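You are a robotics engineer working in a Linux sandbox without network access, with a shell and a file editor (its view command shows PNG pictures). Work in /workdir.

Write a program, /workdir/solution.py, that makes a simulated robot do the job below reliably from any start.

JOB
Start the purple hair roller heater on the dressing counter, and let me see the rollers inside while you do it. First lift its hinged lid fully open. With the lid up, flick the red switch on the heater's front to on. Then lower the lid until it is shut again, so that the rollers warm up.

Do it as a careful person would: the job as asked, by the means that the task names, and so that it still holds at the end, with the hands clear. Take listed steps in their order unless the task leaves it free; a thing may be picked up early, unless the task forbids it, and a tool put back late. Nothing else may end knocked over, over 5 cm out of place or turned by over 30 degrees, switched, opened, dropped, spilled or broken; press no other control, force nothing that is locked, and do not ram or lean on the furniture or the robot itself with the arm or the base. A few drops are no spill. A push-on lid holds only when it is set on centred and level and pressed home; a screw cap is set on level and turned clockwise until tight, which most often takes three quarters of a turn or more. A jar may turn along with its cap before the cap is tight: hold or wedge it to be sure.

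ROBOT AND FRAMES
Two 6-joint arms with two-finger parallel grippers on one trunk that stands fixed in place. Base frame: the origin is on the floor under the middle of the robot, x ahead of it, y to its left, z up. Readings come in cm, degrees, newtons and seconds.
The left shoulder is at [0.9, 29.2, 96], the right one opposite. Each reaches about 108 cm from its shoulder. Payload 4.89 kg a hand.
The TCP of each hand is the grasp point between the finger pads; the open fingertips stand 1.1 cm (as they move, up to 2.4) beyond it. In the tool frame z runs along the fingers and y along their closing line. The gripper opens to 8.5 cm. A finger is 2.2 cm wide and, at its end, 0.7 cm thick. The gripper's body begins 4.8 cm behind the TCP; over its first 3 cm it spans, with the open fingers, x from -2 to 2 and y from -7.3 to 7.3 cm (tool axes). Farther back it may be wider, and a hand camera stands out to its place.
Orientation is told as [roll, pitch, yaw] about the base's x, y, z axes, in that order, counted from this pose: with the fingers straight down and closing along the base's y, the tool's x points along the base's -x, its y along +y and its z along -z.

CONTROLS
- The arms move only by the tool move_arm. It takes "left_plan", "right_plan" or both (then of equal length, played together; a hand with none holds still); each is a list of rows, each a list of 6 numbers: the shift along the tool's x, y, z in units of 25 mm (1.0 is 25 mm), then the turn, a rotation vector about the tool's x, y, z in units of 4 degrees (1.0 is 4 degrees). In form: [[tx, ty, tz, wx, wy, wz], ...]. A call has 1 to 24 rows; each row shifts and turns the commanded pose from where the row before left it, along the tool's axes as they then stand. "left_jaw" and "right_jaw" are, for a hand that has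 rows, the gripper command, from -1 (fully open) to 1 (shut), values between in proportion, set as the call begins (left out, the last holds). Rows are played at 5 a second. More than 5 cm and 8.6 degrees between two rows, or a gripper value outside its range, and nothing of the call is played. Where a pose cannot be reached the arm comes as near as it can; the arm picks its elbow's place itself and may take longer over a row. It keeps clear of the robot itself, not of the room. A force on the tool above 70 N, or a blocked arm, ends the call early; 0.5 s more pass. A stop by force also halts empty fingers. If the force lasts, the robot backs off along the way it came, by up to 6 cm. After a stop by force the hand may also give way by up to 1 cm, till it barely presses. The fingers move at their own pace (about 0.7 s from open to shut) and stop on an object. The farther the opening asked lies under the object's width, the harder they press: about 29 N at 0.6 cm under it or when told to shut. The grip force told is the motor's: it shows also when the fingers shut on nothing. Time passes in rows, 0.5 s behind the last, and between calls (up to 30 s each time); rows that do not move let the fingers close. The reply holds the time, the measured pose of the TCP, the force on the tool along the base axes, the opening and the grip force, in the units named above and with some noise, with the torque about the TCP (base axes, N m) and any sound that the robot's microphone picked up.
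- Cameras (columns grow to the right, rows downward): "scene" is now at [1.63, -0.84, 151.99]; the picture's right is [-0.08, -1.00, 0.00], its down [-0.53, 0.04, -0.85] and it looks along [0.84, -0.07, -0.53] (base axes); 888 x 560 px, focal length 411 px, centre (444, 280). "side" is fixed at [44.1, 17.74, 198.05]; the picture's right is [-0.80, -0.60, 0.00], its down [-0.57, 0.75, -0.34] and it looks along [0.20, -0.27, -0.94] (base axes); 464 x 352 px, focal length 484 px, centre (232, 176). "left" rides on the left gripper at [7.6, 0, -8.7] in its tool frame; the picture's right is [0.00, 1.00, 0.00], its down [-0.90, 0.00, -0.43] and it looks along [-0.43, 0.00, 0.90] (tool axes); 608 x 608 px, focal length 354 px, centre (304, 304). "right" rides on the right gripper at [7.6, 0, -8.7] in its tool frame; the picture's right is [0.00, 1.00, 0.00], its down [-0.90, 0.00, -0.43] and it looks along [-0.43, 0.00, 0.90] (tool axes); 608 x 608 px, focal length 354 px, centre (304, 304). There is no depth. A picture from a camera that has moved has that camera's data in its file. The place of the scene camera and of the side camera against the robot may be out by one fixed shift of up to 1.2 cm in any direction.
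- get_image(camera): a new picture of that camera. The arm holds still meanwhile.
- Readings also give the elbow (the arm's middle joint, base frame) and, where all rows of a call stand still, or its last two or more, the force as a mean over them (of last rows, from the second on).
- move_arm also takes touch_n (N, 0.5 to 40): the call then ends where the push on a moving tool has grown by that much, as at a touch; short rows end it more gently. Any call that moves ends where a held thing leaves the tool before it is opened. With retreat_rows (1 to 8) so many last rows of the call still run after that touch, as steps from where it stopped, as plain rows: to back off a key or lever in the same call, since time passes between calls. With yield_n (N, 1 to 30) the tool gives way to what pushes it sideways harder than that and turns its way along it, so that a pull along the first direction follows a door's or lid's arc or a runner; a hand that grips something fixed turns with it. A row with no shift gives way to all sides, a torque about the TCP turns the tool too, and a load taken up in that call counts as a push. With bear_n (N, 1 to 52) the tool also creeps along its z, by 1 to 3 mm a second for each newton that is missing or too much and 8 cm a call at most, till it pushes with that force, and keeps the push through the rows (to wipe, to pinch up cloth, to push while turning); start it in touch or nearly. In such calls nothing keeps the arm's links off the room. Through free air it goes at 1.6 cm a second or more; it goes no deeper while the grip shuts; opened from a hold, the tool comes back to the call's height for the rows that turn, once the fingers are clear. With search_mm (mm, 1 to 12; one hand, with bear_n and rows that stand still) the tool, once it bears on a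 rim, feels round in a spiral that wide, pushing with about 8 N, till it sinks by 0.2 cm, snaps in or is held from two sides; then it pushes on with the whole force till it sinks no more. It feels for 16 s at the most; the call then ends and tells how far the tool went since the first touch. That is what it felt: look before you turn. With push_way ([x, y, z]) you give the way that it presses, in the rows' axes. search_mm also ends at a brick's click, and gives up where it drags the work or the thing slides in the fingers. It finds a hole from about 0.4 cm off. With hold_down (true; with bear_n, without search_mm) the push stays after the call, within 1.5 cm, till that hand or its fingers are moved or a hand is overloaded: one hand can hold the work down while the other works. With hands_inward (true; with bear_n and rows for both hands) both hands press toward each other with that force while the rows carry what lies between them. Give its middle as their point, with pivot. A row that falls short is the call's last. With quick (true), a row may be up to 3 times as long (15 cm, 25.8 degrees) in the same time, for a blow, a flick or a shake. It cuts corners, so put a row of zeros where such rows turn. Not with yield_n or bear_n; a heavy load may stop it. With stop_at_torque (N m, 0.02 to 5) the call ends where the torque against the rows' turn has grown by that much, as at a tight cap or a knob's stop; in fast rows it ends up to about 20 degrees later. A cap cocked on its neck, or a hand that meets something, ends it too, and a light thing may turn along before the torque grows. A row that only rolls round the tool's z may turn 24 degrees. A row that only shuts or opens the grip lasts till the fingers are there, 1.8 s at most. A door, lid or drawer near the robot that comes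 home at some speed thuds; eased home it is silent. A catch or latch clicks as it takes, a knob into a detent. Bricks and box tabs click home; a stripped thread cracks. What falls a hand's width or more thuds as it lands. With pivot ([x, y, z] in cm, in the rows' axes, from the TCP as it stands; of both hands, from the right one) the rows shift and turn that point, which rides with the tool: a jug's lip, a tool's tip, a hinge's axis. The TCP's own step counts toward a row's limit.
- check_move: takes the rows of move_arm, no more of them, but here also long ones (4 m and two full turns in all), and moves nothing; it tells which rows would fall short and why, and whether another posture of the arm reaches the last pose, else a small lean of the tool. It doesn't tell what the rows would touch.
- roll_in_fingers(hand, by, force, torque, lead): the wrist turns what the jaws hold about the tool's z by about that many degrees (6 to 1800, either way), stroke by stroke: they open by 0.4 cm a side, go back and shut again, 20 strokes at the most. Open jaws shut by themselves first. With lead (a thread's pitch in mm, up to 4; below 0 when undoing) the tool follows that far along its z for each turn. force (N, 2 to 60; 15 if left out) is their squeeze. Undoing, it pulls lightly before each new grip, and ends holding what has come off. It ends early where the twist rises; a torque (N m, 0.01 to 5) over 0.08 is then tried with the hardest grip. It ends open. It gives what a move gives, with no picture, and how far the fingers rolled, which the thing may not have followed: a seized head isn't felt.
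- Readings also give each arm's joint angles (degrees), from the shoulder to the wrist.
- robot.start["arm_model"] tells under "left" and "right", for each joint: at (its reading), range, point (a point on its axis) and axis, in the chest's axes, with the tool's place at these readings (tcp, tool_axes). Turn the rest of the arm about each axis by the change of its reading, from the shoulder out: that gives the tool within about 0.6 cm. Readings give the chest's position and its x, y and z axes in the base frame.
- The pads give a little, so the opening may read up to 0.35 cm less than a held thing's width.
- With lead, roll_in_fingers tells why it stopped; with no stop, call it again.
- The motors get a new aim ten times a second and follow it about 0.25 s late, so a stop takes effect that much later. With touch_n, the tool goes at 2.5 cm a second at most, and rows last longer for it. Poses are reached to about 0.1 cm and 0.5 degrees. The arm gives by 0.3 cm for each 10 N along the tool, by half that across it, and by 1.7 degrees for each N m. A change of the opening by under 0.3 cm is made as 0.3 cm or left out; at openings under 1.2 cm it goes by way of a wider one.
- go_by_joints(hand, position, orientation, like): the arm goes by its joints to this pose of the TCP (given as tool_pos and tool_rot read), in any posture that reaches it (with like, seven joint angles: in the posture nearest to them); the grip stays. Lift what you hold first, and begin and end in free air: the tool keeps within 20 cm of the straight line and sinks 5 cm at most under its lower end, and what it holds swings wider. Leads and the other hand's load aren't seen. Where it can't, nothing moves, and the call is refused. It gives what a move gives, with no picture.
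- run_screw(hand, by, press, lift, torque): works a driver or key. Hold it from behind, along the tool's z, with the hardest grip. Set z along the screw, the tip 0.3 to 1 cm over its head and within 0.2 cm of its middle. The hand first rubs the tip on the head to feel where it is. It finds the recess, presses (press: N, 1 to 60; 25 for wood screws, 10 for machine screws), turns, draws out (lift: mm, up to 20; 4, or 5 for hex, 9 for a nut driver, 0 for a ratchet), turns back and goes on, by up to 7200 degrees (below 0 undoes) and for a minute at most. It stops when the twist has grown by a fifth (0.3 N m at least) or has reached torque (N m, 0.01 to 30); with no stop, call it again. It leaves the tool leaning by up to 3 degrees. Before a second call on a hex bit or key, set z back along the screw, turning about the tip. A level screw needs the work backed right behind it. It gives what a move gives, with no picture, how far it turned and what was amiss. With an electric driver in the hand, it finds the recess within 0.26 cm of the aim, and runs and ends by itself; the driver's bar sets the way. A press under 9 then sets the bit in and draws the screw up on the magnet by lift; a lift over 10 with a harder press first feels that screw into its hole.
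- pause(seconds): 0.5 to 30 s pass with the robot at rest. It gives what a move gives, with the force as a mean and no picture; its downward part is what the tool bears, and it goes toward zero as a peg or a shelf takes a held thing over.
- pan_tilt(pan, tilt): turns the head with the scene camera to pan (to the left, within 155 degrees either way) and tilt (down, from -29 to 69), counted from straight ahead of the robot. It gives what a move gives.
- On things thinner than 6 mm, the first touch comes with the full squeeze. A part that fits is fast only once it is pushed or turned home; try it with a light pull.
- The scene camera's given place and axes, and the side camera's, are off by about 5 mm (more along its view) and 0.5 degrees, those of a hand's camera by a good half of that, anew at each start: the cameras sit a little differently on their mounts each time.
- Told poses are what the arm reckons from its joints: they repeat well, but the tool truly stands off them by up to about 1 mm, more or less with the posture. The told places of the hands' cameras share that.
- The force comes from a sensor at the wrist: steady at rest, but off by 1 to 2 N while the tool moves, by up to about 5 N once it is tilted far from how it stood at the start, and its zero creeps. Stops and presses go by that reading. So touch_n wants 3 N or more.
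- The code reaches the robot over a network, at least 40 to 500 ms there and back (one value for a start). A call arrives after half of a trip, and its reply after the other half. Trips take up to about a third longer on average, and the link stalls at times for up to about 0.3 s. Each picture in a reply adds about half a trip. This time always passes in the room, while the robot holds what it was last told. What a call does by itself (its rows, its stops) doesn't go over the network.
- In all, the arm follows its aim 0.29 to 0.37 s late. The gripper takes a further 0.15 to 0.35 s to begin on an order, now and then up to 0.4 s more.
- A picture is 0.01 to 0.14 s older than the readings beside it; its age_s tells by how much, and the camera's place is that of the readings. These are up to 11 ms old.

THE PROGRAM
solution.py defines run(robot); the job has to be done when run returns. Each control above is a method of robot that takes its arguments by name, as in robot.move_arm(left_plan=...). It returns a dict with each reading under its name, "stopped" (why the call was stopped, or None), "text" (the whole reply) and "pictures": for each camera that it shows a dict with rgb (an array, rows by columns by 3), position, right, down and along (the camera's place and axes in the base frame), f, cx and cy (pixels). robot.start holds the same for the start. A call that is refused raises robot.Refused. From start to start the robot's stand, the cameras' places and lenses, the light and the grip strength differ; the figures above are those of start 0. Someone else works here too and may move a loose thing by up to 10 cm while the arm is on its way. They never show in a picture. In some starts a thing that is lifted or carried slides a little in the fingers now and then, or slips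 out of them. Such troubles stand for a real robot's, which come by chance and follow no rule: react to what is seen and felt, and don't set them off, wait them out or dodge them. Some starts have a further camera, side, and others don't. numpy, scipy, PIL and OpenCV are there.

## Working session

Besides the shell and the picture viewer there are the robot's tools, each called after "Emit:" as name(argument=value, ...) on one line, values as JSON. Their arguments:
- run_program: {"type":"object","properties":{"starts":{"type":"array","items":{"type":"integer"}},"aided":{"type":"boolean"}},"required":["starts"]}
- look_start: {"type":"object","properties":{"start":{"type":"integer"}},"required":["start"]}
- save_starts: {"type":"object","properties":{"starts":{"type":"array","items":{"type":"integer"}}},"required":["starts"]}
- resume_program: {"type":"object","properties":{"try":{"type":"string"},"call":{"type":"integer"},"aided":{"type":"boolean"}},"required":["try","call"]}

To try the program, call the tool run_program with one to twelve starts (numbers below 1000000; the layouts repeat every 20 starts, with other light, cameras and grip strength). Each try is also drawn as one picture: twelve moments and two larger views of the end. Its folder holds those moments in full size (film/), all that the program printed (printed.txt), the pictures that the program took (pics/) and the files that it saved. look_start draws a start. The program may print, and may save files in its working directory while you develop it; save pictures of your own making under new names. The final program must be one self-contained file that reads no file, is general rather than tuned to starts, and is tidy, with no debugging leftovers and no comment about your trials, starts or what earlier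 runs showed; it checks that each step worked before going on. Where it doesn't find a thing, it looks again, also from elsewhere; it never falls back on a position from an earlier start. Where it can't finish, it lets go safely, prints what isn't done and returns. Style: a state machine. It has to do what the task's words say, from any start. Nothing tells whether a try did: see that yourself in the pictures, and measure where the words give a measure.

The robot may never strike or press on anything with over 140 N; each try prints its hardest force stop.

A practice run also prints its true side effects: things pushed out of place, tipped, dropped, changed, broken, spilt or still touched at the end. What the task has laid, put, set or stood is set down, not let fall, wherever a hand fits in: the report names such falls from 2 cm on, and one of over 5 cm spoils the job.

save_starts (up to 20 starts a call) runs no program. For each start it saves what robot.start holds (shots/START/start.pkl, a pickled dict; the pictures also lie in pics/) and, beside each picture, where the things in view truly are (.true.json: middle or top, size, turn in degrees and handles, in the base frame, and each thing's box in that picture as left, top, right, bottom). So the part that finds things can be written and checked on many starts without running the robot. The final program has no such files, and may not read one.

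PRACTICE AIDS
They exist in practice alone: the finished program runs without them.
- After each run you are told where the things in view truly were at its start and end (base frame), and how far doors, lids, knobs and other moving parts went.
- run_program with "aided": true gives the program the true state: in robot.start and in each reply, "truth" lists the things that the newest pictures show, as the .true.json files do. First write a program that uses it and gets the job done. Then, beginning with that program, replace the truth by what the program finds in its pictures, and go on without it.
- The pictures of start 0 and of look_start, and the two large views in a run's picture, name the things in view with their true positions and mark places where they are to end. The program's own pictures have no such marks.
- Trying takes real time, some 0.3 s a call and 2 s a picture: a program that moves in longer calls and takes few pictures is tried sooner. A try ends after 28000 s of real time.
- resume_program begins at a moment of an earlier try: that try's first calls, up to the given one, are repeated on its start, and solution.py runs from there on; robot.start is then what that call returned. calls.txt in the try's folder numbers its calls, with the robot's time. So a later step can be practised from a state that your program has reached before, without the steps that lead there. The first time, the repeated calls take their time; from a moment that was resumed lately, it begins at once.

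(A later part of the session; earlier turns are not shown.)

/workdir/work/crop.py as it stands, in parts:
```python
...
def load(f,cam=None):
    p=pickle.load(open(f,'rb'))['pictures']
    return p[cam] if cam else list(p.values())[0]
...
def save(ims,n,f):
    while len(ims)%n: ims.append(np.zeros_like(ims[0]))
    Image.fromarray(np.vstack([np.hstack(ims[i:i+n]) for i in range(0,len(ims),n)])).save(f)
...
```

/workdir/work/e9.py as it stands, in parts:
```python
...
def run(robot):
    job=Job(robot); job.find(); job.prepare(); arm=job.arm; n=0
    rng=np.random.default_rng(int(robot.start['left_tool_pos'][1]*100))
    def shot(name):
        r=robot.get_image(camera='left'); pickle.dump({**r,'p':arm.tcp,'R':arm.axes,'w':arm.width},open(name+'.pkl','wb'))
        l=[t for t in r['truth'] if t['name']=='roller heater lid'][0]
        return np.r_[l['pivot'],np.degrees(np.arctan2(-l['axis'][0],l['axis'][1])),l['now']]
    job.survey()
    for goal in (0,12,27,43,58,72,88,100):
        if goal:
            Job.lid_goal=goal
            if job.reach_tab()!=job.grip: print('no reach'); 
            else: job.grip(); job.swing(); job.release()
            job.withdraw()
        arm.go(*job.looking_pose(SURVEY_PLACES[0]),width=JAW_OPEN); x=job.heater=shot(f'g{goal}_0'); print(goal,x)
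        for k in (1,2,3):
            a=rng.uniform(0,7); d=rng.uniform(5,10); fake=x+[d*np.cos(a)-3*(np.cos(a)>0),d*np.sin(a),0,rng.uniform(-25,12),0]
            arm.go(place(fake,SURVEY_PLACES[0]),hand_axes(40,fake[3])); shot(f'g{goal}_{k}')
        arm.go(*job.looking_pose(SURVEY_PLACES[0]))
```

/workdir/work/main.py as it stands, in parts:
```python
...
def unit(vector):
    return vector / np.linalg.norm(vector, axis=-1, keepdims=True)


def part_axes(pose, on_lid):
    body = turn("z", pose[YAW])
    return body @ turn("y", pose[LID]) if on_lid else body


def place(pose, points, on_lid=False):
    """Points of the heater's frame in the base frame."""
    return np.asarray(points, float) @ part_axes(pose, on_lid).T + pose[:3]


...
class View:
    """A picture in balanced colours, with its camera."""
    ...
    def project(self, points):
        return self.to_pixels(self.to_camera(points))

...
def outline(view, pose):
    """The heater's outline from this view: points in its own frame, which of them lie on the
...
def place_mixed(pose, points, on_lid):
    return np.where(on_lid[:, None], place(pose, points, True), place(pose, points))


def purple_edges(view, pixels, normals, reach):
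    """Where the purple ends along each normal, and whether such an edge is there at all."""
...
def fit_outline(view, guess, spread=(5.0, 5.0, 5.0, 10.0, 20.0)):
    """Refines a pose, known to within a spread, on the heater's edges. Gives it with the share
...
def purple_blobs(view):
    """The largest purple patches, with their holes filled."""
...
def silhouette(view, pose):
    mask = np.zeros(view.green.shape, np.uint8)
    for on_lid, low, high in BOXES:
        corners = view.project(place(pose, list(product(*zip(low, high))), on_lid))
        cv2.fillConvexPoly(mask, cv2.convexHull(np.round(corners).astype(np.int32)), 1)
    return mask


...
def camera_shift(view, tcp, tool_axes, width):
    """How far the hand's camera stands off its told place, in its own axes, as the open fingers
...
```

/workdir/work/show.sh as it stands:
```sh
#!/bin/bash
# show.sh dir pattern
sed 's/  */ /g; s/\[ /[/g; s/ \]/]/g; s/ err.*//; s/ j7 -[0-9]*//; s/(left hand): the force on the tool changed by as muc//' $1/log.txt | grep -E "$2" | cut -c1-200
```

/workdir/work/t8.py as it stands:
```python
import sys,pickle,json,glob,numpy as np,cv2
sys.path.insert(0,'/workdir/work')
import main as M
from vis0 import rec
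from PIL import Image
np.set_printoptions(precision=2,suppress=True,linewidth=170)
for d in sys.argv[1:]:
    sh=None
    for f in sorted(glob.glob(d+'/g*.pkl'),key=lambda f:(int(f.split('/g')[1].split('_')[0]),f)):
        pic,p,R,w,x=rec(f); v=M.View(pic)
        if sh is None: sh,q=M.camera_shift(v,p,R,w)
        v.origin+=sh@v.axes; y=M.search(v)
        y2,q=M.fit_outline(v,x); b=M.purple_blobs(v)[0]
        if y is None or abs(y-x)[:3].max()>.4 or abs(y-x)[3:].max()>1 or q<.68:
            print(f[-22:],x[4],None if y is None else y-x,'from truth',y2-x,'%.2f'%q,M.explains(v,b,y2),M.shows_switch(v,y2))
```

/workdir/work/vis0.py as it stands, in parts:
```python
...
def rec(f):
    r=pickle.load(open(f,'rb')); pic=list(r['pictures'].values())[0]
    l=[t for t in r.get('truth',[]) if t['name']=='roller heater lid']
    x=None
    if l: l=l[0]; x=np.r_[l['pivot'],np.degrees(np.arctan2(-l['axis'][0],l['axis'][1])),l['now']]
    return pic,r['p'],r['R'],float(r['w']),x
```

```bash
cd /workdir; sed 's/  */ /g; s/\[ /[/g; s/ \]/]/g' runs/013_start20/log.txt | cut -c1-230; for s in 30 1; do work/show.sh runs/013_start$s "flick|reach_switch"; done
```

```text
1 find get_image T[86.6 5. 103.8 -0. -0.] sw-12.0 tiltNone err 
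2 prepare t9 [36.47 -28.07 133.12] F [0.4 1.4 0.3] Ty 0.05 w 8.52 0.1 j7 1 T[86.6 5. 103.8 -0. -0.] sw-12.0 tiltNone err[-0.4 -0.33 -0.64 -0.35 -0.77]
3 prepare t11 [34.33 18.2 133.11] F [0.2 0.1 0.2] Ty 0.03 w 8.52 0.1 j7 -161 T[86.6 5. 103.8 -0. -0.] sw-12.0 tiltNone err[-0.4 -0.33 -0.64 -0.35 -0.77]
4 survey t22 [53.51 4.88 128.03] F [-4.1 -1.1 -1.6] Ty -0.61 w 8.52 0.1 j7 -156 T[86.6 5. 103.8 -0. -0.] sw-12.0 tilt0 err[-0.4 -0.33 -0.64 -0.35 -0.77]
5 survey get_image T[86.6 5. 103.8 -0. -0.] sw-12.0 tilt0 err[-0.4 -0.33 -0.64 -0.35 -0.77] 
6 reach_tab t34 [60.47 5.02 105.26] F [-4.5 -1.3 -1.9] Ty -0.65 w 6.52 0.0 j7 -161 T[86.6 5. 103.8 -0. -0.] sw-12.0 tilt0 err[0.17 0.01 -0. -0.11 0.1]
7 reach_tab/track get_image T[86.6 5. 103.8 -0. -0.] sw-12.0 tilt0 err[0.17 0.01 -0. -0.11 0.1] 
8 reach_tab t38 [64.52 5. 102.25] F [-4.5 -1.4 -1.9] Ty -0.68 w 6.52 0.0 j7 -163 T[86.6 5. 103.8 -0. -0.] sw-12.0 tilt0 err[0.11 -0.05 0.03 -0.13 -0.25]
9 reach_tab/track get_image T[86.6 5. 103.8 -0. -0.] sw-12.0 tilt0 err[0.11 -0.05 0.03 -0.13 -0.25] 
10 reach_tab t41 [67.08 4.97 100.59] F [-4.7 -1.6 -2.2] Ty -0.72 w 6.52 0.1 j7 -163 T[86.6 5. 103.8 -0. -0.] sw-12.0 tilt0 err[0.1 -0.01 0. -0.07 -0.21]
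11 grip t44 [67.04 4.94 100.6] F [-4.5 -0.9 -2.] Ty -0.66 w 4.0 20.2 j7 -164 T[86.6 5. 103.8 -0. -0.] sw-12.0 tilt0 err[0.1 -0.01 0. -0.07 -0.21]
12 swing t46 [66.61 4.91 103.22] F [-5.2 -1.2 -4.] Ty -0.61 w 4.0 20.3 j7 -163 T[86.6 5. 103.8 -0. 8.2] sw-12.0 tilt0 err[0.1 -0.01 0. -0.07 -8.41]
13 swing t48 [66.59 4.93 105.82] F [-3.8 -1.9 -3.3] Ty -0.66 w 4.0 19.8 j7 -163 T[86.6 5. 103.8 -0. 16.2] sw-12.0 tilt0 err[0.1 -0.01 0. -0.07 -16.41]
14 swing t50 [66.9 4.92 108.45] F [-2.7 -1.8 -4.] Ty -0.62 w 4.0 19.9 j7 -163 T[86.6 5. 103.8 -0. 24.4] sw-12.0 tilt0 err[0.1 -0.01 0. -0.07 -24.61]
15 swing t52 [67.58 4.94 111.04] F [-4. -2.7 -3.3] Ty -0.64 w 4.0 19.9 j7 -163 T[86.6 5. 103.8 -0. 32.6] sw-12.0 tilt0 err[0.1 -0.01 0. -0.07 -32.81]
16 swing t54 [68.63 4.91 113.42] F [-4.2 -2.3 -4.2] Ty -0.67 w 4.0 20.3 j7 -163 T[86.6 5. 103.8 -0. 40.5] sw-12.0 tilt0 err[0.1 -0.01 0. -0.07 -40.71]
17 swing t56 [69.97 4.92 115.67] F [-2.4 -0.9 -5.3] Ty -0.54 w 4.0 19.2 j7 -163 T[86.6 5. 103.8 -0. 48.6] sw-12.0 tilt0 err[0.1 -0.01 0. -0.07 -48.81]
18 swing t58 [71.65 4.93 117.74] F [-3.7 -0.9 -4.1] Ty -0.58 w 4.0 19.6 j7 -163 T[86.6 5. 103.8 -0. 56.7] sw-12.0 tilt0 err[0.1 -0.01 0. -0.07 -56.91]
19 swing t60 [73.56 4.92 119.52] F [-4.2 0. -4.1] Ty -0.56 w 4.0 19.4 j7 -163 T[86.6 5. 103.8 -0. 64.8] sw-12.0 tilt0 err[0.1 -0.01 0. -0.07 -65.01]
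20 swing t62 [75.65 4.89 121.01] F [-4.7 -2.7 -4.1] Ty -0.62 w 4.0 19.9 j7 -164 T[86.6 5. 103.8 -0. 72.6] sw-12.0 tilt0 err[0.1 -0.01 0. -0.07 -72.81]
21 swing t64 [78.03 4.92 122.17] F [-5.1 -3.2 -3.5] Ty -0.49 w 4.0 20.3 j7 -164 T[86.6 5. 103.8 -0. 80.7] sw-12.0 tilt0 err[0.1 -0.01 0. -0.07 -80.91]
22 swing t66 [80.41 4.9 123.07] F [-5.1 -2.1 -3.9] Ty -0.44 w 4.0 20.0 j7 -164 T[86.6 5. 103.8 -0. 88.6] sw-12.0 tilt0 err[0.1 -0.01 0. -0.07 -88.81]
23 swing t68 [82.75 4.92 123.62] F [-6. -0.6 -1.9] Ty -0.42 w 4.0 19.8 j7 -165 T[86.6 5. 103.8 -0. 96.] sw-12.0 tilt0 err[0.1 -0.01 0. -0.07 -96.21]
24 swing t70 [83.71 4.9 123.74] F [-6.1 -3. -3.] Ty -0.34 w 4.0 20.2 j7 -165 T[86.6 5. 103.8 -0. 98.9] sw-12.0 tilt0 err[0.1 -0.01 0. -0.07 -99.11]
25 swing t73 [84.26 4.92 123.79] F [-7.5 -2.4 -1.4] Ty -0.27 w 4.0 19.8 j7 -165 T[86.7 5. 103.8 -0. 100.] sw-12.0 tilt0 err[-0. -0.01 0. -0.07 -100.21]
26 release t76 [84.3 4.93 123.79] F [-4. -1.3 -1.4] Ty -0.59 w 6.56 0.1 j7 -165 T[86.6 5. 103.8 -0. 99.5] sw-12.0 tilt0 err[0.1 -0.01 0. -0.07 0.5]
27 survey/withdraw t79 [82.29 4.92 125.9] F [-3.7 -1.2 -1.5] Ty -0.57 w 6.56 0.1 j7 -165 T[86.6 5. 103.8 -0. 99.5] sw-12.0 tilt0 err[0.1 -0.01 0. -0.07 0.5]
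28 survey/withdraw t82 [78.74 4.9 129.43] F [-3.8 -1.1 -1.6] Ty -0.61 w 6.56 0.1 j7 -164 T[86.6 5. 103.8 -0. 99.5] sw-12.0 tilt0 err[0.1 -0.01 0. -0.07 0.5]
29 survey t93 [54.1 4.94 128.6] F [-4.1 -1.2 -1.6] Ty -0.61 w 8.52 0.1 j7 -156 T[86.6 5. 103.8 -0. 99.5] sw-12.0 tilt0 err[0.1 -0.01 0. -0.07 0.5]
30 survey get_image T[86.6 5. 103.8 -0. 99.5] sw-12.0 tilt0 err[0.1 -0.01 0. -0.07 0.5] 
31 read_lamp t103 [58.43 5.21 108.72] F [-4.5 -1.5 -1.5] Ty -0.64 w 8.52 0.1 j7 -158 T[86.6 5. 103.8 -0. 99.5] sw-12.0 tilt0 err[0.13 -0.01 0.08 -0.39 -0.35]
32 read_lamp/track get_image T[86.6 5. 103.8 -0. 99.5] sw-12.0 tilt0 err[0.13 -0.01 0.08 -0.39 -0.35] 
33 reach_switch t111 [63.2 -2.53 98.87] F [-4.2 -0.8 -1.3] Ty -0.6 w 2.96 0.2 j7 -154 T[86.6 5. 103.8 -0. 99.5] sw-12.0 tilt0 err[0.16 -0.04 -0.03 -0.14 -0.35]
34 reach_switch/track get_image T[86.6 5. 103.8 -0. 99.5] sw-12.0 tilt0 err[0.16 -0.04 -0.03 -0.14 -0.35] 
35 reach_switch t114 [66.04 -2.57 95.73] F [-2.3 -0.3 -0.2] Ty -0.34 w 2.96 0.0 j7 -152 T[86.6 5. 103.8 -0. 99.5] sw-12.0 tilt0 err[0.09 -0.1 -0.06 -0.15 -0.35]
36 reach_switch t117 [67.57 -2.52 95.65] F [-2.3 -0.4 -0.4] Ty -0.34 w 2.96 0.0 j7 -153 T[86.6 5. 103.8 -0. 99.5] sw-12.0 tilt0 err[0.09 -0.1 -0.06 -0.15 -0.35]
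37 flick t120 [67.54 -2.57 95.67] F [-3. 0.1 0.] Ty -0.37 w 1.4 24.9 j7 -153 T[86.6 5. 103.8 -0. 99.5] sw-12.0 tilt0 err[0.09 -0.1 -0.06 -0.15 -0.35]
38 flick t122 [67.91 -2.53 96.38] F [-0.4 0.1 -0.4] Ty -0.03 w 1.4 24.9 j7 -154 ['heard: click'] T[86.6 5. 103.8 -0. 99.6] sw10.9 tilt0 err[0.09 -0.1 -0.06 -0.15 -0.45]
39 flick t125 [67.91 -2.53 96.38] F [-0.5 0.1 0.2] Ty -0.08 w 2.96 0.1 j7 -154 T[86.6 5. 103.8 -0. 99.6] sw12.0 tilt0 err[0.09 -0.1 -0.06 -0.15 -0.45]
40 flick/withdraw t127 [67.93 -2.51 99.37] F [-0.2 0.3 0.] Ty -0.01 w 2.96 0.1 j7 -154 T[86.6 5. 103.8 -0. 99.6] sw12.0 tilt0 err[0.09 -0.1 -0.06 -0.15 -0.45]
41 flick/withdraw t130 [67.86 -2.53 104.38] F [-0.2 -0.1 -0.6] Ty -0.03 w 2.96 0.1 j7 -154 T[86.6 5. 103.8 -0. 99.6] sw12.0 tilt0 err[0.09 -0.1 -0.06 -0.15 -0.45]
42 read_lamp t137 [58.38 4.92 108.47] F [-4.1 -1.6 -2.2] Ty -0.69 w 8.52 0.2 j7 -158 T[86.6 5. 103.8 -0. 99.6] sw12.0 tilt0 err[0.09 -0.1 -0.06 -0.15 -0.45]
43 read_lamp/track get_image T[86.6 5. 103.8 -0. 99.6] sw12.0 tilt0 err[0.09 -0.1 -0.06 -0.15 -0.45] 
44 survey t147 [54.05 5.2 128.5] F [-4.3 -1.4 -1.7] Ty -0.66 w 8.52 0.1 j7 -156 T[86.6 5. 103.8 -0. 99.6] sw12.0 tilt0 err[0.13 -0.04 -0.05 -0.27 -0.45]
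45 survey get_image T[86.6 5. 103.8 -0. 99.6] sw12.0 tilt0 err[0.13 -0.04 -0.05 -0.27 -0.45] 
46 reach_tab t159 [78.58 5.05 129.65] F [-4. -0.9 -1.8] Ty -0.65 w 6.52 0.0 j7 -164 T[86.6 5. 103.8 -0. 99.6] sw12.0 tilt0 err[0.13 -0.03 0.06 -0.49 -0.41]
47 reach_tab/track get_image T[86.6 5. 103.8 -0. 99.6] sw12.0 tilt0 err[0.13 -0.03 0.06 -0.49 -0.41] 
48 reach_tab t162 [82. 5.07 126.07] F [-4.1 -1.2 -1.4] Ty -0.61 w 6.52 0.1 j7 -165 T[86.6 5. 103.8 -0. 99.6] sw12.0 tilt0 err[0.13 -0. -0.03 -0.38 -0.41]
49 reach_tab/track get_image T[86.6 5. 103.8 -0. 99.6] sw12.0 tilt0 err[0.13 -0. -0.03 -0.38 -0.41] 
50 reach_tab t166 [84.17 4.95 123.86] F [-4. -1.4 -1.3] Ty -0.6 w 6.52 0.1 j7 -166 T[86.6 5. 103.8 -0. 99.6] sw12.0 tilt0 err[0.16 -0.01 -0.03 -0.34 -0.44]
51 grip t169 [84.16 4.92 123.87] F [-2.7 -1.5 -1.] Ty -0.72 w 4.0 20.4 j7 -166 T[86.6 5. 103.8 -0. 99.6] sw12.0 tilt0 err[0.16 -0.01 -0.03 -0.34 -0.44]
52 swing t171 [81.54 4.94 123.48] F [-2.6 -3.8 -0.7] Ty -0.69 w 4.0 20.0 j7 -165 T[86.6 5. 103.8 -0. 91.5] sw12.0 tilt0 err[0.16 -0.01 -0.03 -0.34 7.66]
53 swing t173 [78.98 4.95 122.75] F [-3.8 -1.9 -0.5] Ty -0.64 w 4.0 20.2 j7 -165 T[86.6 5. 103.8 -0. 83.4] sw12.0 tilt0 err[0.16 -0.01 -0.03 -0.34 15.76]
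54 swing t175 [76.58 4.95 121.68] F [-3.6 -1.5 -0.3] Ty -0.72 w 4.0 20.0 j7 -164 T[86.6 5. 103.8 -0. 75.3] sw12.0 tilt0 err[0.16 -0.01 -0.03 -0.34 23.86]
55 swing t177 [74.34 4.95 120.28] F [-3.9 -2.1 -0.3] Ty -0.66 w 4.0 19.6 j7 -164 T[86.6 5. 103.8 -0. 67.3] sw12.0 tilt0 err[0.16 -0.01 -0.03 -0.34 31.86]
56 swing t179 [72.31 4.97 118.57] F [-5.5 -2.1 0.8] Ty -0.68 w 4.0 20.3 j7 -163 T[86.6 5. 103.8 -0. 59.2] sw12.0 tilt0 err[0.16 -0.01 -0.03 -0.34 39.96]
57 swing t181 [70.51 4.96 116.58] F [-4.5 -3.6 -0.7] Ty -0.67 w 4.0 20.4 j7 -163 T[86.6 5. 103.8 -0. 50.9] sw12.0 tilt0 err[0.16 -0.01 -0.03 -0.34 48.26]
58 swing t183 [69.05 4.97 114.4] F [-4.3 -0.8 -1.2] Ty -0.72 w 4.0 20.1 j7 -163 T[86.6 5. 103.8 -0. 43.] sw12.0 tilt0 err[0.16 -0.01 -0.03 -0.34 56.16]
59 swing t185 [67.9 4.97 111.98] F [-4.7 -0.4 -1.9] Ty -0.73 w 4.0 19.2 j7 -163 T[86.6 5. 103.8 -0. 34.8] sw12.0 tilt0 err[0.16 -0.01 -0.03 -0.34 64.36]
60 swing t187 [67.08 4.97 109.47] F [-3.4 -0.1 -1.4] Ty -0.73 w 4.0 20.3 j7 -163 T[86.6 5. 103.8 -0. 26.7] sw12.0 tilt0 err[0.16 -0.01 -0.03 -0.34 72.46]
61 swing t189 [66.63 4.99 106.82] F [-4.1 -1.2 -1.7] Ty -0.73 w 4.0 19.9 j7 -163 T[86.6 5. 103.8 -0. 18.5] sw12.0 tilt0 err[0.16 -0.01 -0.03 -0.34 80.66]
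62 swing t191 [66.53 4.99 104.17] F [-2. -1.6 -1.5] Ty -0.69 w 4.0 19.5 j7 -163 T[86.6 5. 103.8 -0. 10.4] sw12.0 tilt0 err[0.16 -0.01 -0.03 -0.34 88.76]
63 swing t193 [66.77 4.99 101.97] F [-3.6 -1.7 -1.7] Ty -0.67 w 4.0 20.0 j7 -163 T[86.6 5. 103.8 -0. 3.6] sw12.0 tilt0 err[0.16 -0.01 -0.03 -0.34 95.56]
64 swing t196 [66.94 4.98 101.12] F [-4. -1.4 -1.2] Ty -0.75 w 4.0 19.8 j7 -164 T[86.6 5. 103.8 -0. 1.] sw12.0 tilt0 err[0.16 -0.01 -0.03 -0.34 98.16]
65 swing t198 [66.98 4.99 100.79] F [-3.6 -0.1 2.5] Ty -0.68 w 4.0 19.9 j7 -164 T[86.6 5. 103.8 -0. -0.] sw12.0 tilt0 err[0.16 -0.01 -0.03 -0.34 99.16]
66 release t201 [66.98 5. 100.79] F [-4.6 -1.2 -2.2] Ty -0.7 w 6.56 0.0 j7 -164 T[86.6 5. 103.8 -0. -0.] sw12.0 tilt0 err[0.16 -0.01 -0.03 -0.34 0.]
67 survey/withdraw t204 [64.48 4.93 102.19] F [-4.4 -1.3 -2.3] Ty -0.7 w 6.56 0.0 j7 -163 T[86.6 5. 103.8 -0. -0.] sw12.0 tilt0 err[0.16 -0.01 -0.03 -0.34 0.]
68 survey/withdraw t207 [60.36 5.06 105.02] F [-4.5 -1.4 -2.4] Ty -0.72 w 6.56 0.1 j7 -161 T[86.6 5. 103.8 -0. -0.] sw12.0 tilt0 err[0.16 -0.01 -0.03 -0.34 0.]
69 survey t218 [54.23 5.09 128.63] F [-3.9 -1.4 -1.9] Ty -0.63 w 8.52 0.1 j7 -156 T[86.6 5. 103.8 -0. -0.] sw12.0 tilt0 err[0.16 -0.01 -0.03 -0.34 0.]
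70 survey get_image T[86.6 5. 103.8 -0. -0.] sw12.0 tilt0 err[0.16 -0.01 -0.03 -0.34 0.] 
71 read_lamp t229 [58.49 5.2 108.46] F [-4.3 -1.3 -1.7] Ty -0.65 w 8.52 0.1 j7 -158 T[86.6 5. 103.8 -0. -0.] sw12.0 tilt0 err[0.13 0.04 0.02 -0.31 0.05]
72 read_lamp/track get_image T[86.6 5. 103.8 -0. -0.] sw12.0 tilt0 err[0.13 0.04 0.02 -0.31 0.05] 
73 leave t239 [54.09 5.04 128.65] F [-3.8 -1. -1.9] Ty -0.61 w 8.52 0.0 j7 -156 T[86.6 5. 103.8 -0. -0.] sw12.0 tilt0 err[0.08 -0.05 0.01 -0.33 -0.21]
33 reach_switch t113 [68.05 2.61 98.83] F [-2.2 2.8 1.5] Ty -0.11 w 2.97 0.0 T[91.6 10. 103.8 -0. 100.] sw-12.0 tilt0
34 reach_switch/track get_image T[91.6 10. 103.8 -0. 100.] sw-12.0 tilt0
35 reach_switch t116 [70.98 2.55 95.75] F [-1.8 1.6 0.6] Ty -0.21 w 2.97 0.1 T[91.6 10. 103.8 -0. 100.] sw-12.0 tilt0
36 reach_switch t120 [72.53 2.53 95.76] F [-2.2 1.6 1.2] Ty -0.17 w 2.97 0.4 T[91.6 10. 103.8 -0. 100.] sw-12.0 tilt0
37 flick t122 [72.51 2.51 95.75] F [-2.9 0.7 0.9] Ty -0.2 w 1.41 26.6 T[91.6 10. 103.8 -0. 100.] sw-12.0 tilt0
38 flick t125 [72.93 2.51 96.44] F [-0.1 0.4 -0.2] Ty 0.02 w 1.41 26.9 T[91.6 10. 103.8 -0. 100.] sw8.3 tilt0
39 flick t128 [72.93 2.51 96.44] F [0. 0.1 -0.5] Ty -0.01 w 2.97 0.0 ['heard: click'] T[91.6 10. 103.8 -0. 100.] sw11.9 tilt0
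40 flick/withdraw t130 [72.9 2.53 99.39] F [-0.3 0.5 -0.7] Ty -0.04 w 2.97 0.1 T[91.6 10. 103.8 -0. 100.] sw11.9 tilt0
41 flick/withdraw t134 [72.93 2.54 104.38] F [-0.1 0.5 -0.3] Ty -0.01 w 2.97 0.0 T[91.6 10. 103.8 -0. 100.] sw11.9 tilt0
33 reach_switch t109 [68.15 2.58 98.92] F [-1.2 0.6 -1.8] Ty -0.26 w 2.99 0.0 T[91.6 10. 103.8 -0. 99.9] sw-12.0 tilt0
34 reach_switch/track get_image T[91.6 10. 103.8 -0. 99.9] sw-12.0 tilt0
35 reach_switch t113 [71.03 2.42 95.72] F [-0.9 -0.2 -0.4] Ty -0.16 w 2.99 0.1 T[91.6 10. 103.8 -0. 99.9] sw-12.0 tilt0
36 reach_switch t116 [72.6 2.57 95.81] F [-0.5 0.2 -0.7] Ty -0.09 w 2.99 0.0 T[91.6 10. 103.8 -0. 99.9] sw-12.0 tilt0
37 flick t118 [72.58 2.52 95.83] F [-1.6 -2.7 -0.7] Ty -0.12 w 1.39 38.9 T[91.6 10. 103.8 -0. 99.9] sw-12.0 tilt0
38 flick t121 [72.97 2.55 96.5] F [0.5 0.3 -1.3] Ty -0.02 w 1.39 38.5 T[91.6 10. 103.8 -0. 99.9] sw9.8 tilt0
39 flick t123 [72.96 2.55 96.51] F [-0.3 0.3 0.] Ty -0.07 w 3.04 0.1 ['heard: click'] T[91.6 10. 103.8 -0. 99.9] sw12.0 tilt0
40 flick/withdraw t126 [72.95 2.53 99.52] F [-0.3 -0.4 -0.1] Ty -0.08 w 3.04 0.0 T[91.6 10. 103.8 -0. 99.9] sw12.0 tilt0
41 flick/withdraw t129 [72.85 2.55 104.51] F [0.4 0.1 0.2] Ty 0.05 w 3.04 0.1 T[91.6 10. 103.8 -0. 99.9] sw12.0 tilt0
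```

View /workdir/runs/013_start20/film.png

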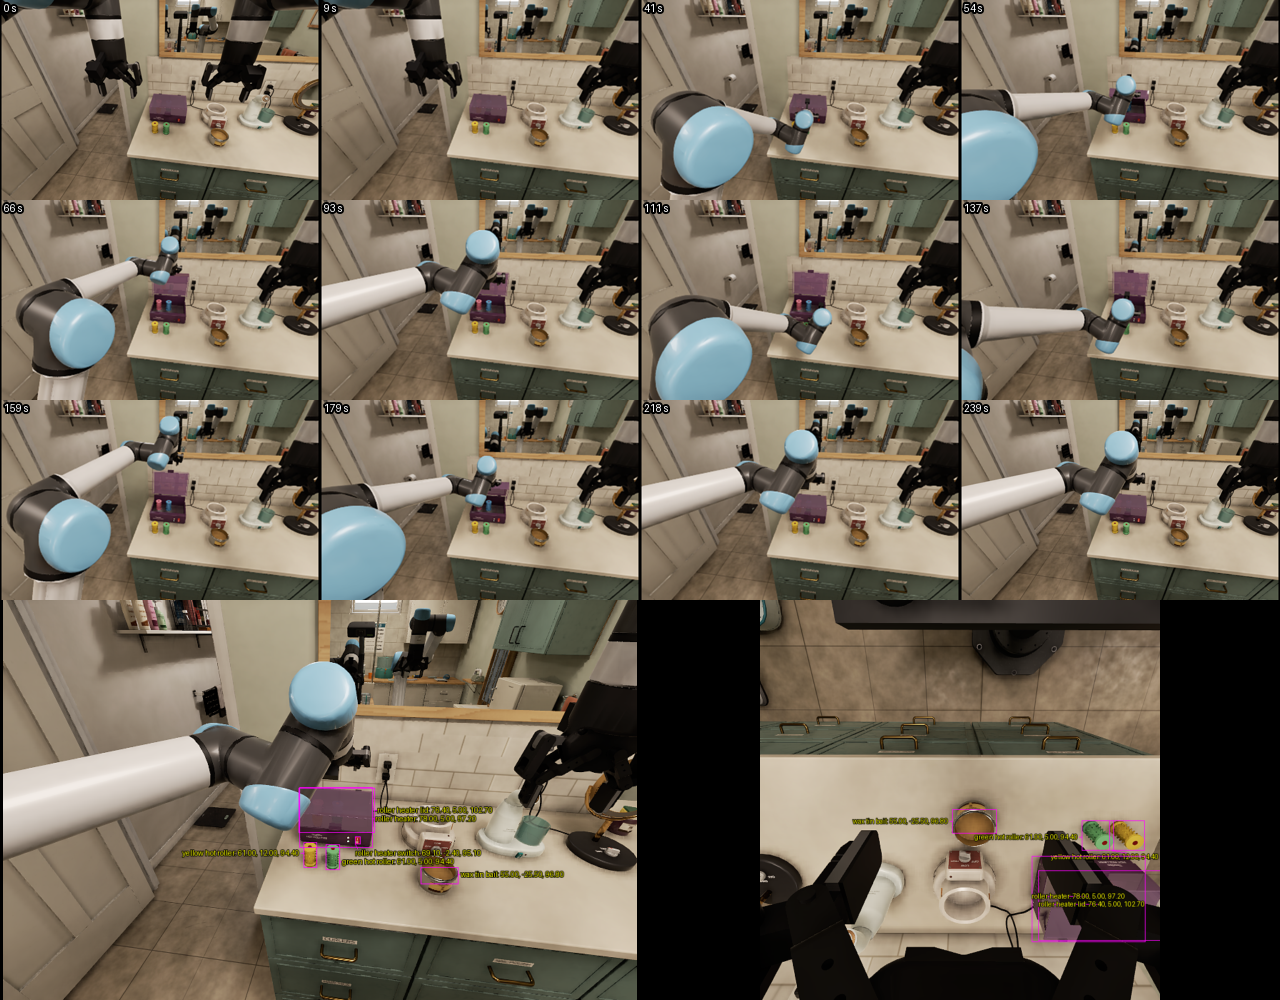

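```bash
cd /workdir; sed -i 's/for goal in (0,12,27,43,58,72,88,100)/for goal in (0,20,33,38,48,58,66,75,88,100)/' work/e9.py; cat work/main.py work/e9.py > solution.py
```

```text
(no output)
```

Emit:
run_program(starts=[33,34], aided=true)

```text
start 33: the program ran to its end; ended at 489 s after 165 calls; force stops 0; side effects: none; picture: runs/014_start33/film.png
truly, at the start (base frame, cm): roller heater lid middle [81.4, 5.0, 102.7], turned to -0.0 degrees (shut 0.0, open 100.0); roller heater switch middle [74.1, -2.5, 94.9], turned to -12.0 degrees (shut -12.0, open 12.0)
truly, at the end (base frame, cm): roller heater lid middle [83.9, 5.0, 110.6], turned to 47.6 degrees (shut 0.0, open 100.0); roller heater switch middle [74.1, -2.6, 94.9], turned to -12.0 degrees (shut -12.0, open 12.0); green hot roller middle [66.0, 5.0, 94.4], turned 0.0 degrees; yellow hot roller middle [66.0, 12.0, 94.4], turned -30.0 degrees; blue hot roller middle [83.9, 5.0, 99.1], turned -60.0 degrees; pink hot roller middle [83.9, 12.0, 99.1], turned -90.0 degrees; roller heater middle [82.9, 4.9, 97.2], turned -90.0 degrees; wax tin bail middle [60.0, -25.5, 96.8], turned to 90.0 degrees (shut 90.0, open 0.0)
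truly, parts that move: roller heater lid turns from 0 (shut) to 100 (open) degrees: -0 at the start, -0 to 47.6 on the way, 47.6 at the end; roller heater switch turns from -12 (shut) to 12 (open) degrees: -12 at the start, -12 to -12 on the way, -12 at the end; wax tin bail turns from 90 (shut) to 0 (open) degrees: 90 at the start, 90 to 90 on the way, 90 at the end; wax warmer dial turns from 0 (shut) to 140 (open) degrees: 0 at the start, 0 to 0 on the way, 0 at the end; curlers drawer slides from 0 (shut) to 350 (open) mm: 0 at the start, 0 to 0 on the way, 0 at the end
The lid stands at 0.4 degrees.
0 [ 91.6   5.  103.8  -0.   -0. ]
20 [ 91.6   5.  103.8  -0.   20.6]
33 [ 91.6   5.  103.8  -0.   33.2]
38 [ 91.6    5.   103.8    0.57  38.2 ]
48 [ 91.5    5.   103.8    0.57  47.6 ]
The heater is not where it was; looking again.
no reach
58 [ 91.5    5.   103.8    0.57  47.6 ]
The heater is not where it was; looking again.
no reach
66 [ 91.5    5.   103.8    0.57  47.6 ]
The heater is not where it was; looking again.
no reach
75 [ 91.5    5.   103.8    0.57  47.6 ]
The heater is not where it was; looking again.
no reach
88 [ 91.5    5.   103.8    0.57  47.6 ]
The heater is not where it was; looking again.
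no reach
100 [ 91.5    5.   103.8    0.57  47.6 ]

start 34: the program ran to its end; ended at 563 s after 177 calls; force stops 0; side effects: none; picture: runs/014_start34/film.png
truly, at the start (base frame, cm): roller heater lid middle [81.4, 5.0, 102.7], turned to -0.0 degrees (shut 0.0, open 100.0); roller heater switch middle [74.1, -2.5, 94.9], turned to -12.0 degrees (shut -12.0, open 12.0)
truly, at the end (base frame, cm): roller heater lid middle [92.1, 5.0, 114.0], turned to 99.3 degrees (shut 0.0, open 100.0); roller heater switch middle [74.1, -2.5, 94.9], turned to -12.0 degrees (shut -12.0, open 12.0); green hot roller middle [66.0, 5.0, 94.4], turned 0.0 degrees; yellow hot roller middle [66.0, 12.0, 94.4], turned -30.0 degrees; blue hot roller middle [84.0, 5.0, 99.1], turned -60.0 degrees; pink hot roller middle [84.0, 12.0, 99.1], turned -90.0 degrees; roller heater middle [83.0, 5.0, 97.2], turned -90.0 degrees; wax tin bail middle [60.0, -25.5, 96.8], turned to 90.0 degrees (shut 90.0, open 0.0)
truly, parts that move: roller heater lid turns from 0 (shut) to 100 (open) degrees: -0 at the start, -0 to 99.3 on the way, 99.3 at the end; roller heater switch turns from -12 (shut) to 12 (open) degrees: -12 at the start, -12 to -12 on the way, -12 at the end; wax tin bail turns from 90 (shut) to 0 (open) degrees: 90 at the start, 90 to 90 on the way, 90 at the end; wax warmer dial turns from 0 (shut) to 140 (open) degrees: 0 at the start, 0 to 0 on the way, 0 at the end; curlers drawer slides from 0 (shut) to 350 (open) mm: 0 at the start, 0 to 0 on the way, 0 at the end
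The lid stands at 0.5 degrees.
0 [ 91.6   5.  103.8  -0.   -0. ]
20 [ 91.6   5.  103.8  -0.   20. ]
33 [ 91.6   5.  103.8  -0.   32.7]
The heater is not where it was; looking again.
no reach
38 [ 91.6   5.  103.8  -0.   32.7]
The heater is not where it was; looking again.
no reach
48 [ 91.6   5.  103.8  -0.   32.7]
The heater is not where it was; looking again.
no reach
58 [ 91.6   5.  103.8  -0.   32.7]
The heater is not where it was; looking again.
no reach
66 [ 91.6   5.  103.8  -0.   32.7]
75 [ 91.6   5.  103.8  -0.   75.2]
88 [ 91.6   5.  103.8  -0.   87.2]
100 [ 91.6   5.  103.8  -0.   99.3]
```

```bash
cd /workdir; ls runs/014_start33/pics | head -20; ls runs/014_start33/pics | wc -l; cat runs/014_start33/pics/*007_left.json; head -12 runs/014_start33/calls.txt | cut -c1-200; python3 work/t8.py runs/014_start33 runs/014_start34
```

```text
000_left.json
000_left.png
000_right.json
000_right.png
000_scene.json
000_scene.png
000_side.json
000_side.png
001_scene.json
001_scene.png
007_left.json
007_left.png
009_left.json
009_left.png
012_left.json
012_left.png
015_left.json
015_left.png
018_left.json
018_left.png
128
{"position": [56.81, 6.16, 140.14], "right": [0.0063, -1.0, 0.0012], "down": [-0.9102, -0.0063, -0.4141], "along": [0.4141, 0.0016, -0.9103], "f": 354.0, "cx": 304.0, "cy": 304.0, "age_s": 0.119}1 0.2 s get_image
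2 8.9 s move_arm
3 11.5 s move_arm
4 23.4 s move_arm
5 23.7 s get_image
6 26.8 s move_arm
7 27.1 s get_image
8 31.5 s move_arm
9 31.8 s get_image
10 36.6 s move_arm
11 36.9 s get_image
12 44.6 s move_arm
/014_start33/g33_2.pkl 33.2 None from truth [ 1.26  0.05 -2.73 -0.17  2.85] 0.57 False True
/014_start33/g38_1.pkl 38.2 [-0.03 -0.1   0.06 -0.4  -0.51] from truth [-0.03 -0.1   0.06 -0.4  -0.51] 0.58 True True
/014_start33/g38_2.pkl 38.2 None from truth [-0.07  0.02  0.16 -0.39 -0.58] 0.55 True True
/014_start33/g38_3.pkl 38.2 [ 0.29 -0.11 -0.98 -0.7   1.1 ] from truth [ 0.3  -0.11 -1.   -0.67  1.13] 0.59 True True
/014_start34/g33_1.pkl 32.7 None from truth [-0.36  0.03  0.3   0.15 -0.56] 0.46 True True
/014_start34/g33_2.pkl 32.7 None from truth [-0.29  0.12  0.12 -0.05 -0.41] 0.45 True True
/014_start34/g33_3.pkl 32.7 None from truth [ 0.06  0.72 -0.85  0.15  1.22] 0.45 True True
/014_start34/g38_1.pkl 32.7 [-0.14  0.25 -0.22 -0.16  0.02] from truth [-0.14  0.25 -0.22 -0.15  0.01] 0.59 True True
/014_start34/g38_3.pkl 32.7 [-0.08  0.33 -0.25  0.17 -0.2 ] from truth [-0.08  0.33 -0.24  0.16 -0.21] 0.60 True True
/014_start34/g48_1.pkl 32.7 [-0.16  0.25 -0.17  0.09 -0.18] from truth [-0.16  0.25 -0.17  0.09 -0.18] 0.60 True True
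/014_start34/g48_2.pkl 32.7 [-0.15  0.25 -0.2  -0.1  -0.08] from truth [-0.15  0.25 -0.2  -0.1  -0.08] 0.60 True True
/014_start34/g75_3.pkl 75.2 [-0.12  0.25 -0.18 -0.14  0.32] from truth [-0.12  0.25 -0.18 -0.14  0.31] 0.64 True True
```

```bash
cd /workdir; cat > work/t11.py <<'E'
import sys,pickle,json,glob,numpy as np,cv2
sys.path.insert(0,'/workdir/work')
import main as M
from vis0 import rec
from PIL import Image
np.set_printoptions(precision=2,suppress=True,linewidth=170)
d=sys.argv[1]; want=[int(a) for a in sys.argv[2:]]
pic,p,R,w,x=rec(d+'/g0_0.pkl'); sh,q=M.camera_shift(M.View(pic),p,R,w)
G={}
for f in glob.glob(d+'/g*.pkl'):
    pic,p,R,w,x=rec(f); G[tuple(np.round(pic['position'],2))+(int(pic['rgb'][::50,::50].sum()),)]=x
x=None; ims=[]
for f in sorted(glob.glob(d+'/pics/*_left.json'))[1:]:
    pic=json.load(open(f)); pic['rgb']=np.array(Image.open(f[:-4]+'png').convert('RGB'))
    k=[g for g in G if g[3]==int(pic['rgb'][::50,::50].sum())]
    if k: x=G[k[0]]; continue
    if x is None: continue
    v=M.View(pic); v.origin+=sh@v.axes
    y,share=M.fit_outline(v,x,(0.1,0.1,0.1,0.3,0.3)); B=M.purple_blobs(v)
    eye=M.unit(v.origin-x[:3])@M.part_axes(x,True)
    cov=cv2.dilate(M.silhouette(v,y),np.ones((7,7)))[B[0]*v.purple>0].mean()
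    n=int(f.split('/')[-1][:3])
    print(n,x[4],'graz %.2f'%eye[2],y-x,'share %.2f cov %.3f'%(share,cov),'tab err',M.place(y,M.TAB,True)-M.place(x,M.TAB,True))
    if n in want:
        im=pic['rgb'].copy(); im2=im.copy(); im2[v.purple>0]=(im[v.purple>0]*.5+[0,127,0]).astype(np.uint8)
        P,L,N=M.outline(v,x); px=v.project(M.place_mixed(x,P,L)); e,c=M.purple_edges(v,px,N,4)
        ok=c&(np.linalg.norm(e-px,axis=1)<2)
        for a,o,cc in zip(px,ok,c): cv2.circle(im,tuple(np.round(a).astype(int)),2,(0,255,0) if o else (255,255,0) if cc else (255,0,0),-1)
        ims.append(np.vstack([im[:450],im2[:450]]))
if ims: Image.fromarray(np.hstack(ims)).save('/workdir/work/z.png')
E
python3 work/t11.py runs/014_start33; python3 work/t11.py runs/014_start34
```

```text
23 -0.0 graz 0.39 [ 0.06 -0.09  0.03 -0.24 -0.16] share 0.88 cov 1.000 tab err [ 0.07 -0.01 -0.02]
25 -0.0 graz 0.36 [ 0.05 -0.08  0.   -0.22 -0.11] share 0.86 cov 0.999 tab err [ 0.05 -0.01 -0.03]
53 20.6 graz 0.23 [ 0.1  -0.04  0.04 -0.08 -0.23] share 0.76 cov 1.000 tab err [ 0.09 -0.02 -0.03]
55 20.6 graz 0.23 [ 0.05 -0.07  0.04 -0.21 -0.17] share 0.78 cov 1.000 tab err [ 0.04 -0.01 -0.02]
81 33.2 graz 0.13 [-0.01 -0.06 -0.07 -0.01 -0.26] share 0.48 cov 1.000 tab err [-0.04 -0.05 -0.15]
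83 33.2 graz 0.14 [-0.02 -0.06 -0.06 -0.02 -0.23] share 0.38 cov 1.000 tab err [-0.04 -0.05 -0.13]
106 38.2 graz 0.09 [-0.02 -0.04 -0.01 -0.32  0.14] share 0.64 cov 1.000 tab err [-0.    0.06  0.03]
108 38.2 graz 0.11 [-0.08 -0.07 -0.13 -0.49  0.48] share 0.54 cov 1.000 tab err [-0.01  0.08  0.02]
130 47.6 graz 0.02 [ 0.03 -0.04 -0.07 -0.3   1.04] share 0.60 cov 0.989 tab err [0.23 0.04 0.21]
132 47.6 graz 0.05 [ 0.7  -0.08  0.78 -0.42 -3.25] share 0.51 cov 0.995 tab err [ 0.13  0.03 -0.11]
146 47.6 graz 0.02 [ 0.04 -0.08 -0.07 -0.36  1.04] share 0.59 cov 0.989 tab err [0.23 0.02 0.21]
148 47.6 graz 0.05 [-0.02 -0.05 -0.09 -0.4   0.48] share 0.51 cov 1.000 tab err [0.07 0.06 0.04]
160 47.6 graz 0.02 [ 0.02 -0.04 -0.06 -0.23  1.06] share 0.57 cov 0.988 tab err [0.22 0.02 0.23]
162 47.6 graz 0.05 [ 0.68 -0.04  0.75 -0.35 -3.16] share 0.50 cov 0.996 tab err [ 0.12  0.05 -0.12]
175 47.6 graz 0.02 [ 0.01 -0.07 -0.11 -0.29  1.18] share 0.59 cov 0.988 tab err [0.23 0.01 0.21]
177 47.6 graz 0.05 [ 0.63 -0.15  0.7  -1.28 -3.24] share 0.54 cov 0.998 tab err [ 0.06  0.2  -0.2 ]
190 47.6 graz 0.02 [ 0.05 -0.07 -0.07 -0.32  1.1 ] share 0.57 cov 0.986 tab err [0.25 0.02 0.22]
192 47.6 graz 0.05 [ 0.69 -0.05  0.7  -0.39 -3.05] share 0.47 cov 0.996 tab err [ 0.15  0.05 -0.14]
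22 -0.0 graz 0.40 [ 0.02  0.18 -0.16  0.19  0.15] share 0.88 cov 1.000 tab err [ 0.01  0.12 -0.11]
24 -0.0 graz 0.37 [-0.    0.15 -0.15  0.17  0.16] share 0.82 cov 1.000 tab err [-0.01  0.09 -0.1 ]
53 20.0 graz 0.25 [-0.    0.19 -0.15  0.18  0.12] share 0.79 cov 1.000 tab err [ 0.    0.13 -0.11]
55 20.0 graz 0.24 [-0.03  0.11 -0.12  0.09  0.13] share 0.79 cov 1.000 tab err [-0.02  0.08 -0.08]
81 32.7 graz 0.14 [-0.1   0.18 -0.26  0.13  0.04] share 0.45 cov 1.000 tab err [-0.1   0.14 -0.25]
84 32.7 graz 0.15 [-0.07  0.15 -0.19  0.07 -0.11] share 0.31 cov 1.000 tab err [-0.08  0.13 -0.22]
98 32.7 graz 0.14 [-0.09  0.1  -0.16 -0.42  0.19] share 0.40 cov 1.000 tab err [-0.07  0.23 -0.11]
100 32.7 graz 0.15 [-0.13  0.16 -0.21  0.02  0.09] share 0.33 cov 1.000 tab err [-0.12  0.16 -0.18]
113 32.7 graz 0.15 [-0.11  0.2  -0.26  0.1  -0.01] share 0.46 cov 1.000 tab err [-0.11  0.17 -0.27]
116 32.7 graz 0.14 [-0.12  0.14 -0.25  0.07  0.09] share 0.35 cov 1.000 tab err [-0.11  0.12 -0.22]
129 32.7 graz 0.15 [-0.09  0.19 -0.25  0.11 -0.01] share 0.43 cov 1.000 tab err [-0.09  0.15 -0.25]
131 32.7 graz 0.15 [-0.1   0.15 -0.22  0.03  0.01] share 0.33 cov 1.000 tab err [-0.1   0.14 -0.22]
144 32.7 graz 0.15 [-0.07  0.19 -0.27  0.1  -0.03] share 0.45 cov 1.000 tab err [-0.08  0.16 -0.28]
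146 32.7 graz 0.14 [-0.12  0.14 -0.24  0.06  0.1 ] share 0.35 cov 1.000 tab err [-0.11  0.12 -0.21]
172 75.2 graz -0.20 [-0.34  0.16 -0.2   0.01  1.14] share 0.73 cov 1.000 tab err [-0.01  0.16 -0.03]
174 75.2 graz -0.15 [-0.22  0.11 -0.18 -0.1   0.73] share 0.70 cov 1.000 tab err [-0.01  0.13 -0.07]
196 87.2 graz -0.30 [-0.19  0.13 -0.13  0.06  0.53] share 0.67 cov 1.000 tab err [-0.02  0.12 -0.09]
198 87.2 graz -0.24 [-0.19  0.17 -0.01  0.07  0.36] share 0.56 cov 1.000 tab err [-0.07  0.16  0.02]
```

```bash
cd /workdir; python3 work/t11.py runs/014_start33 83 130 132 >/dev/null
```

```text
(no output)
```

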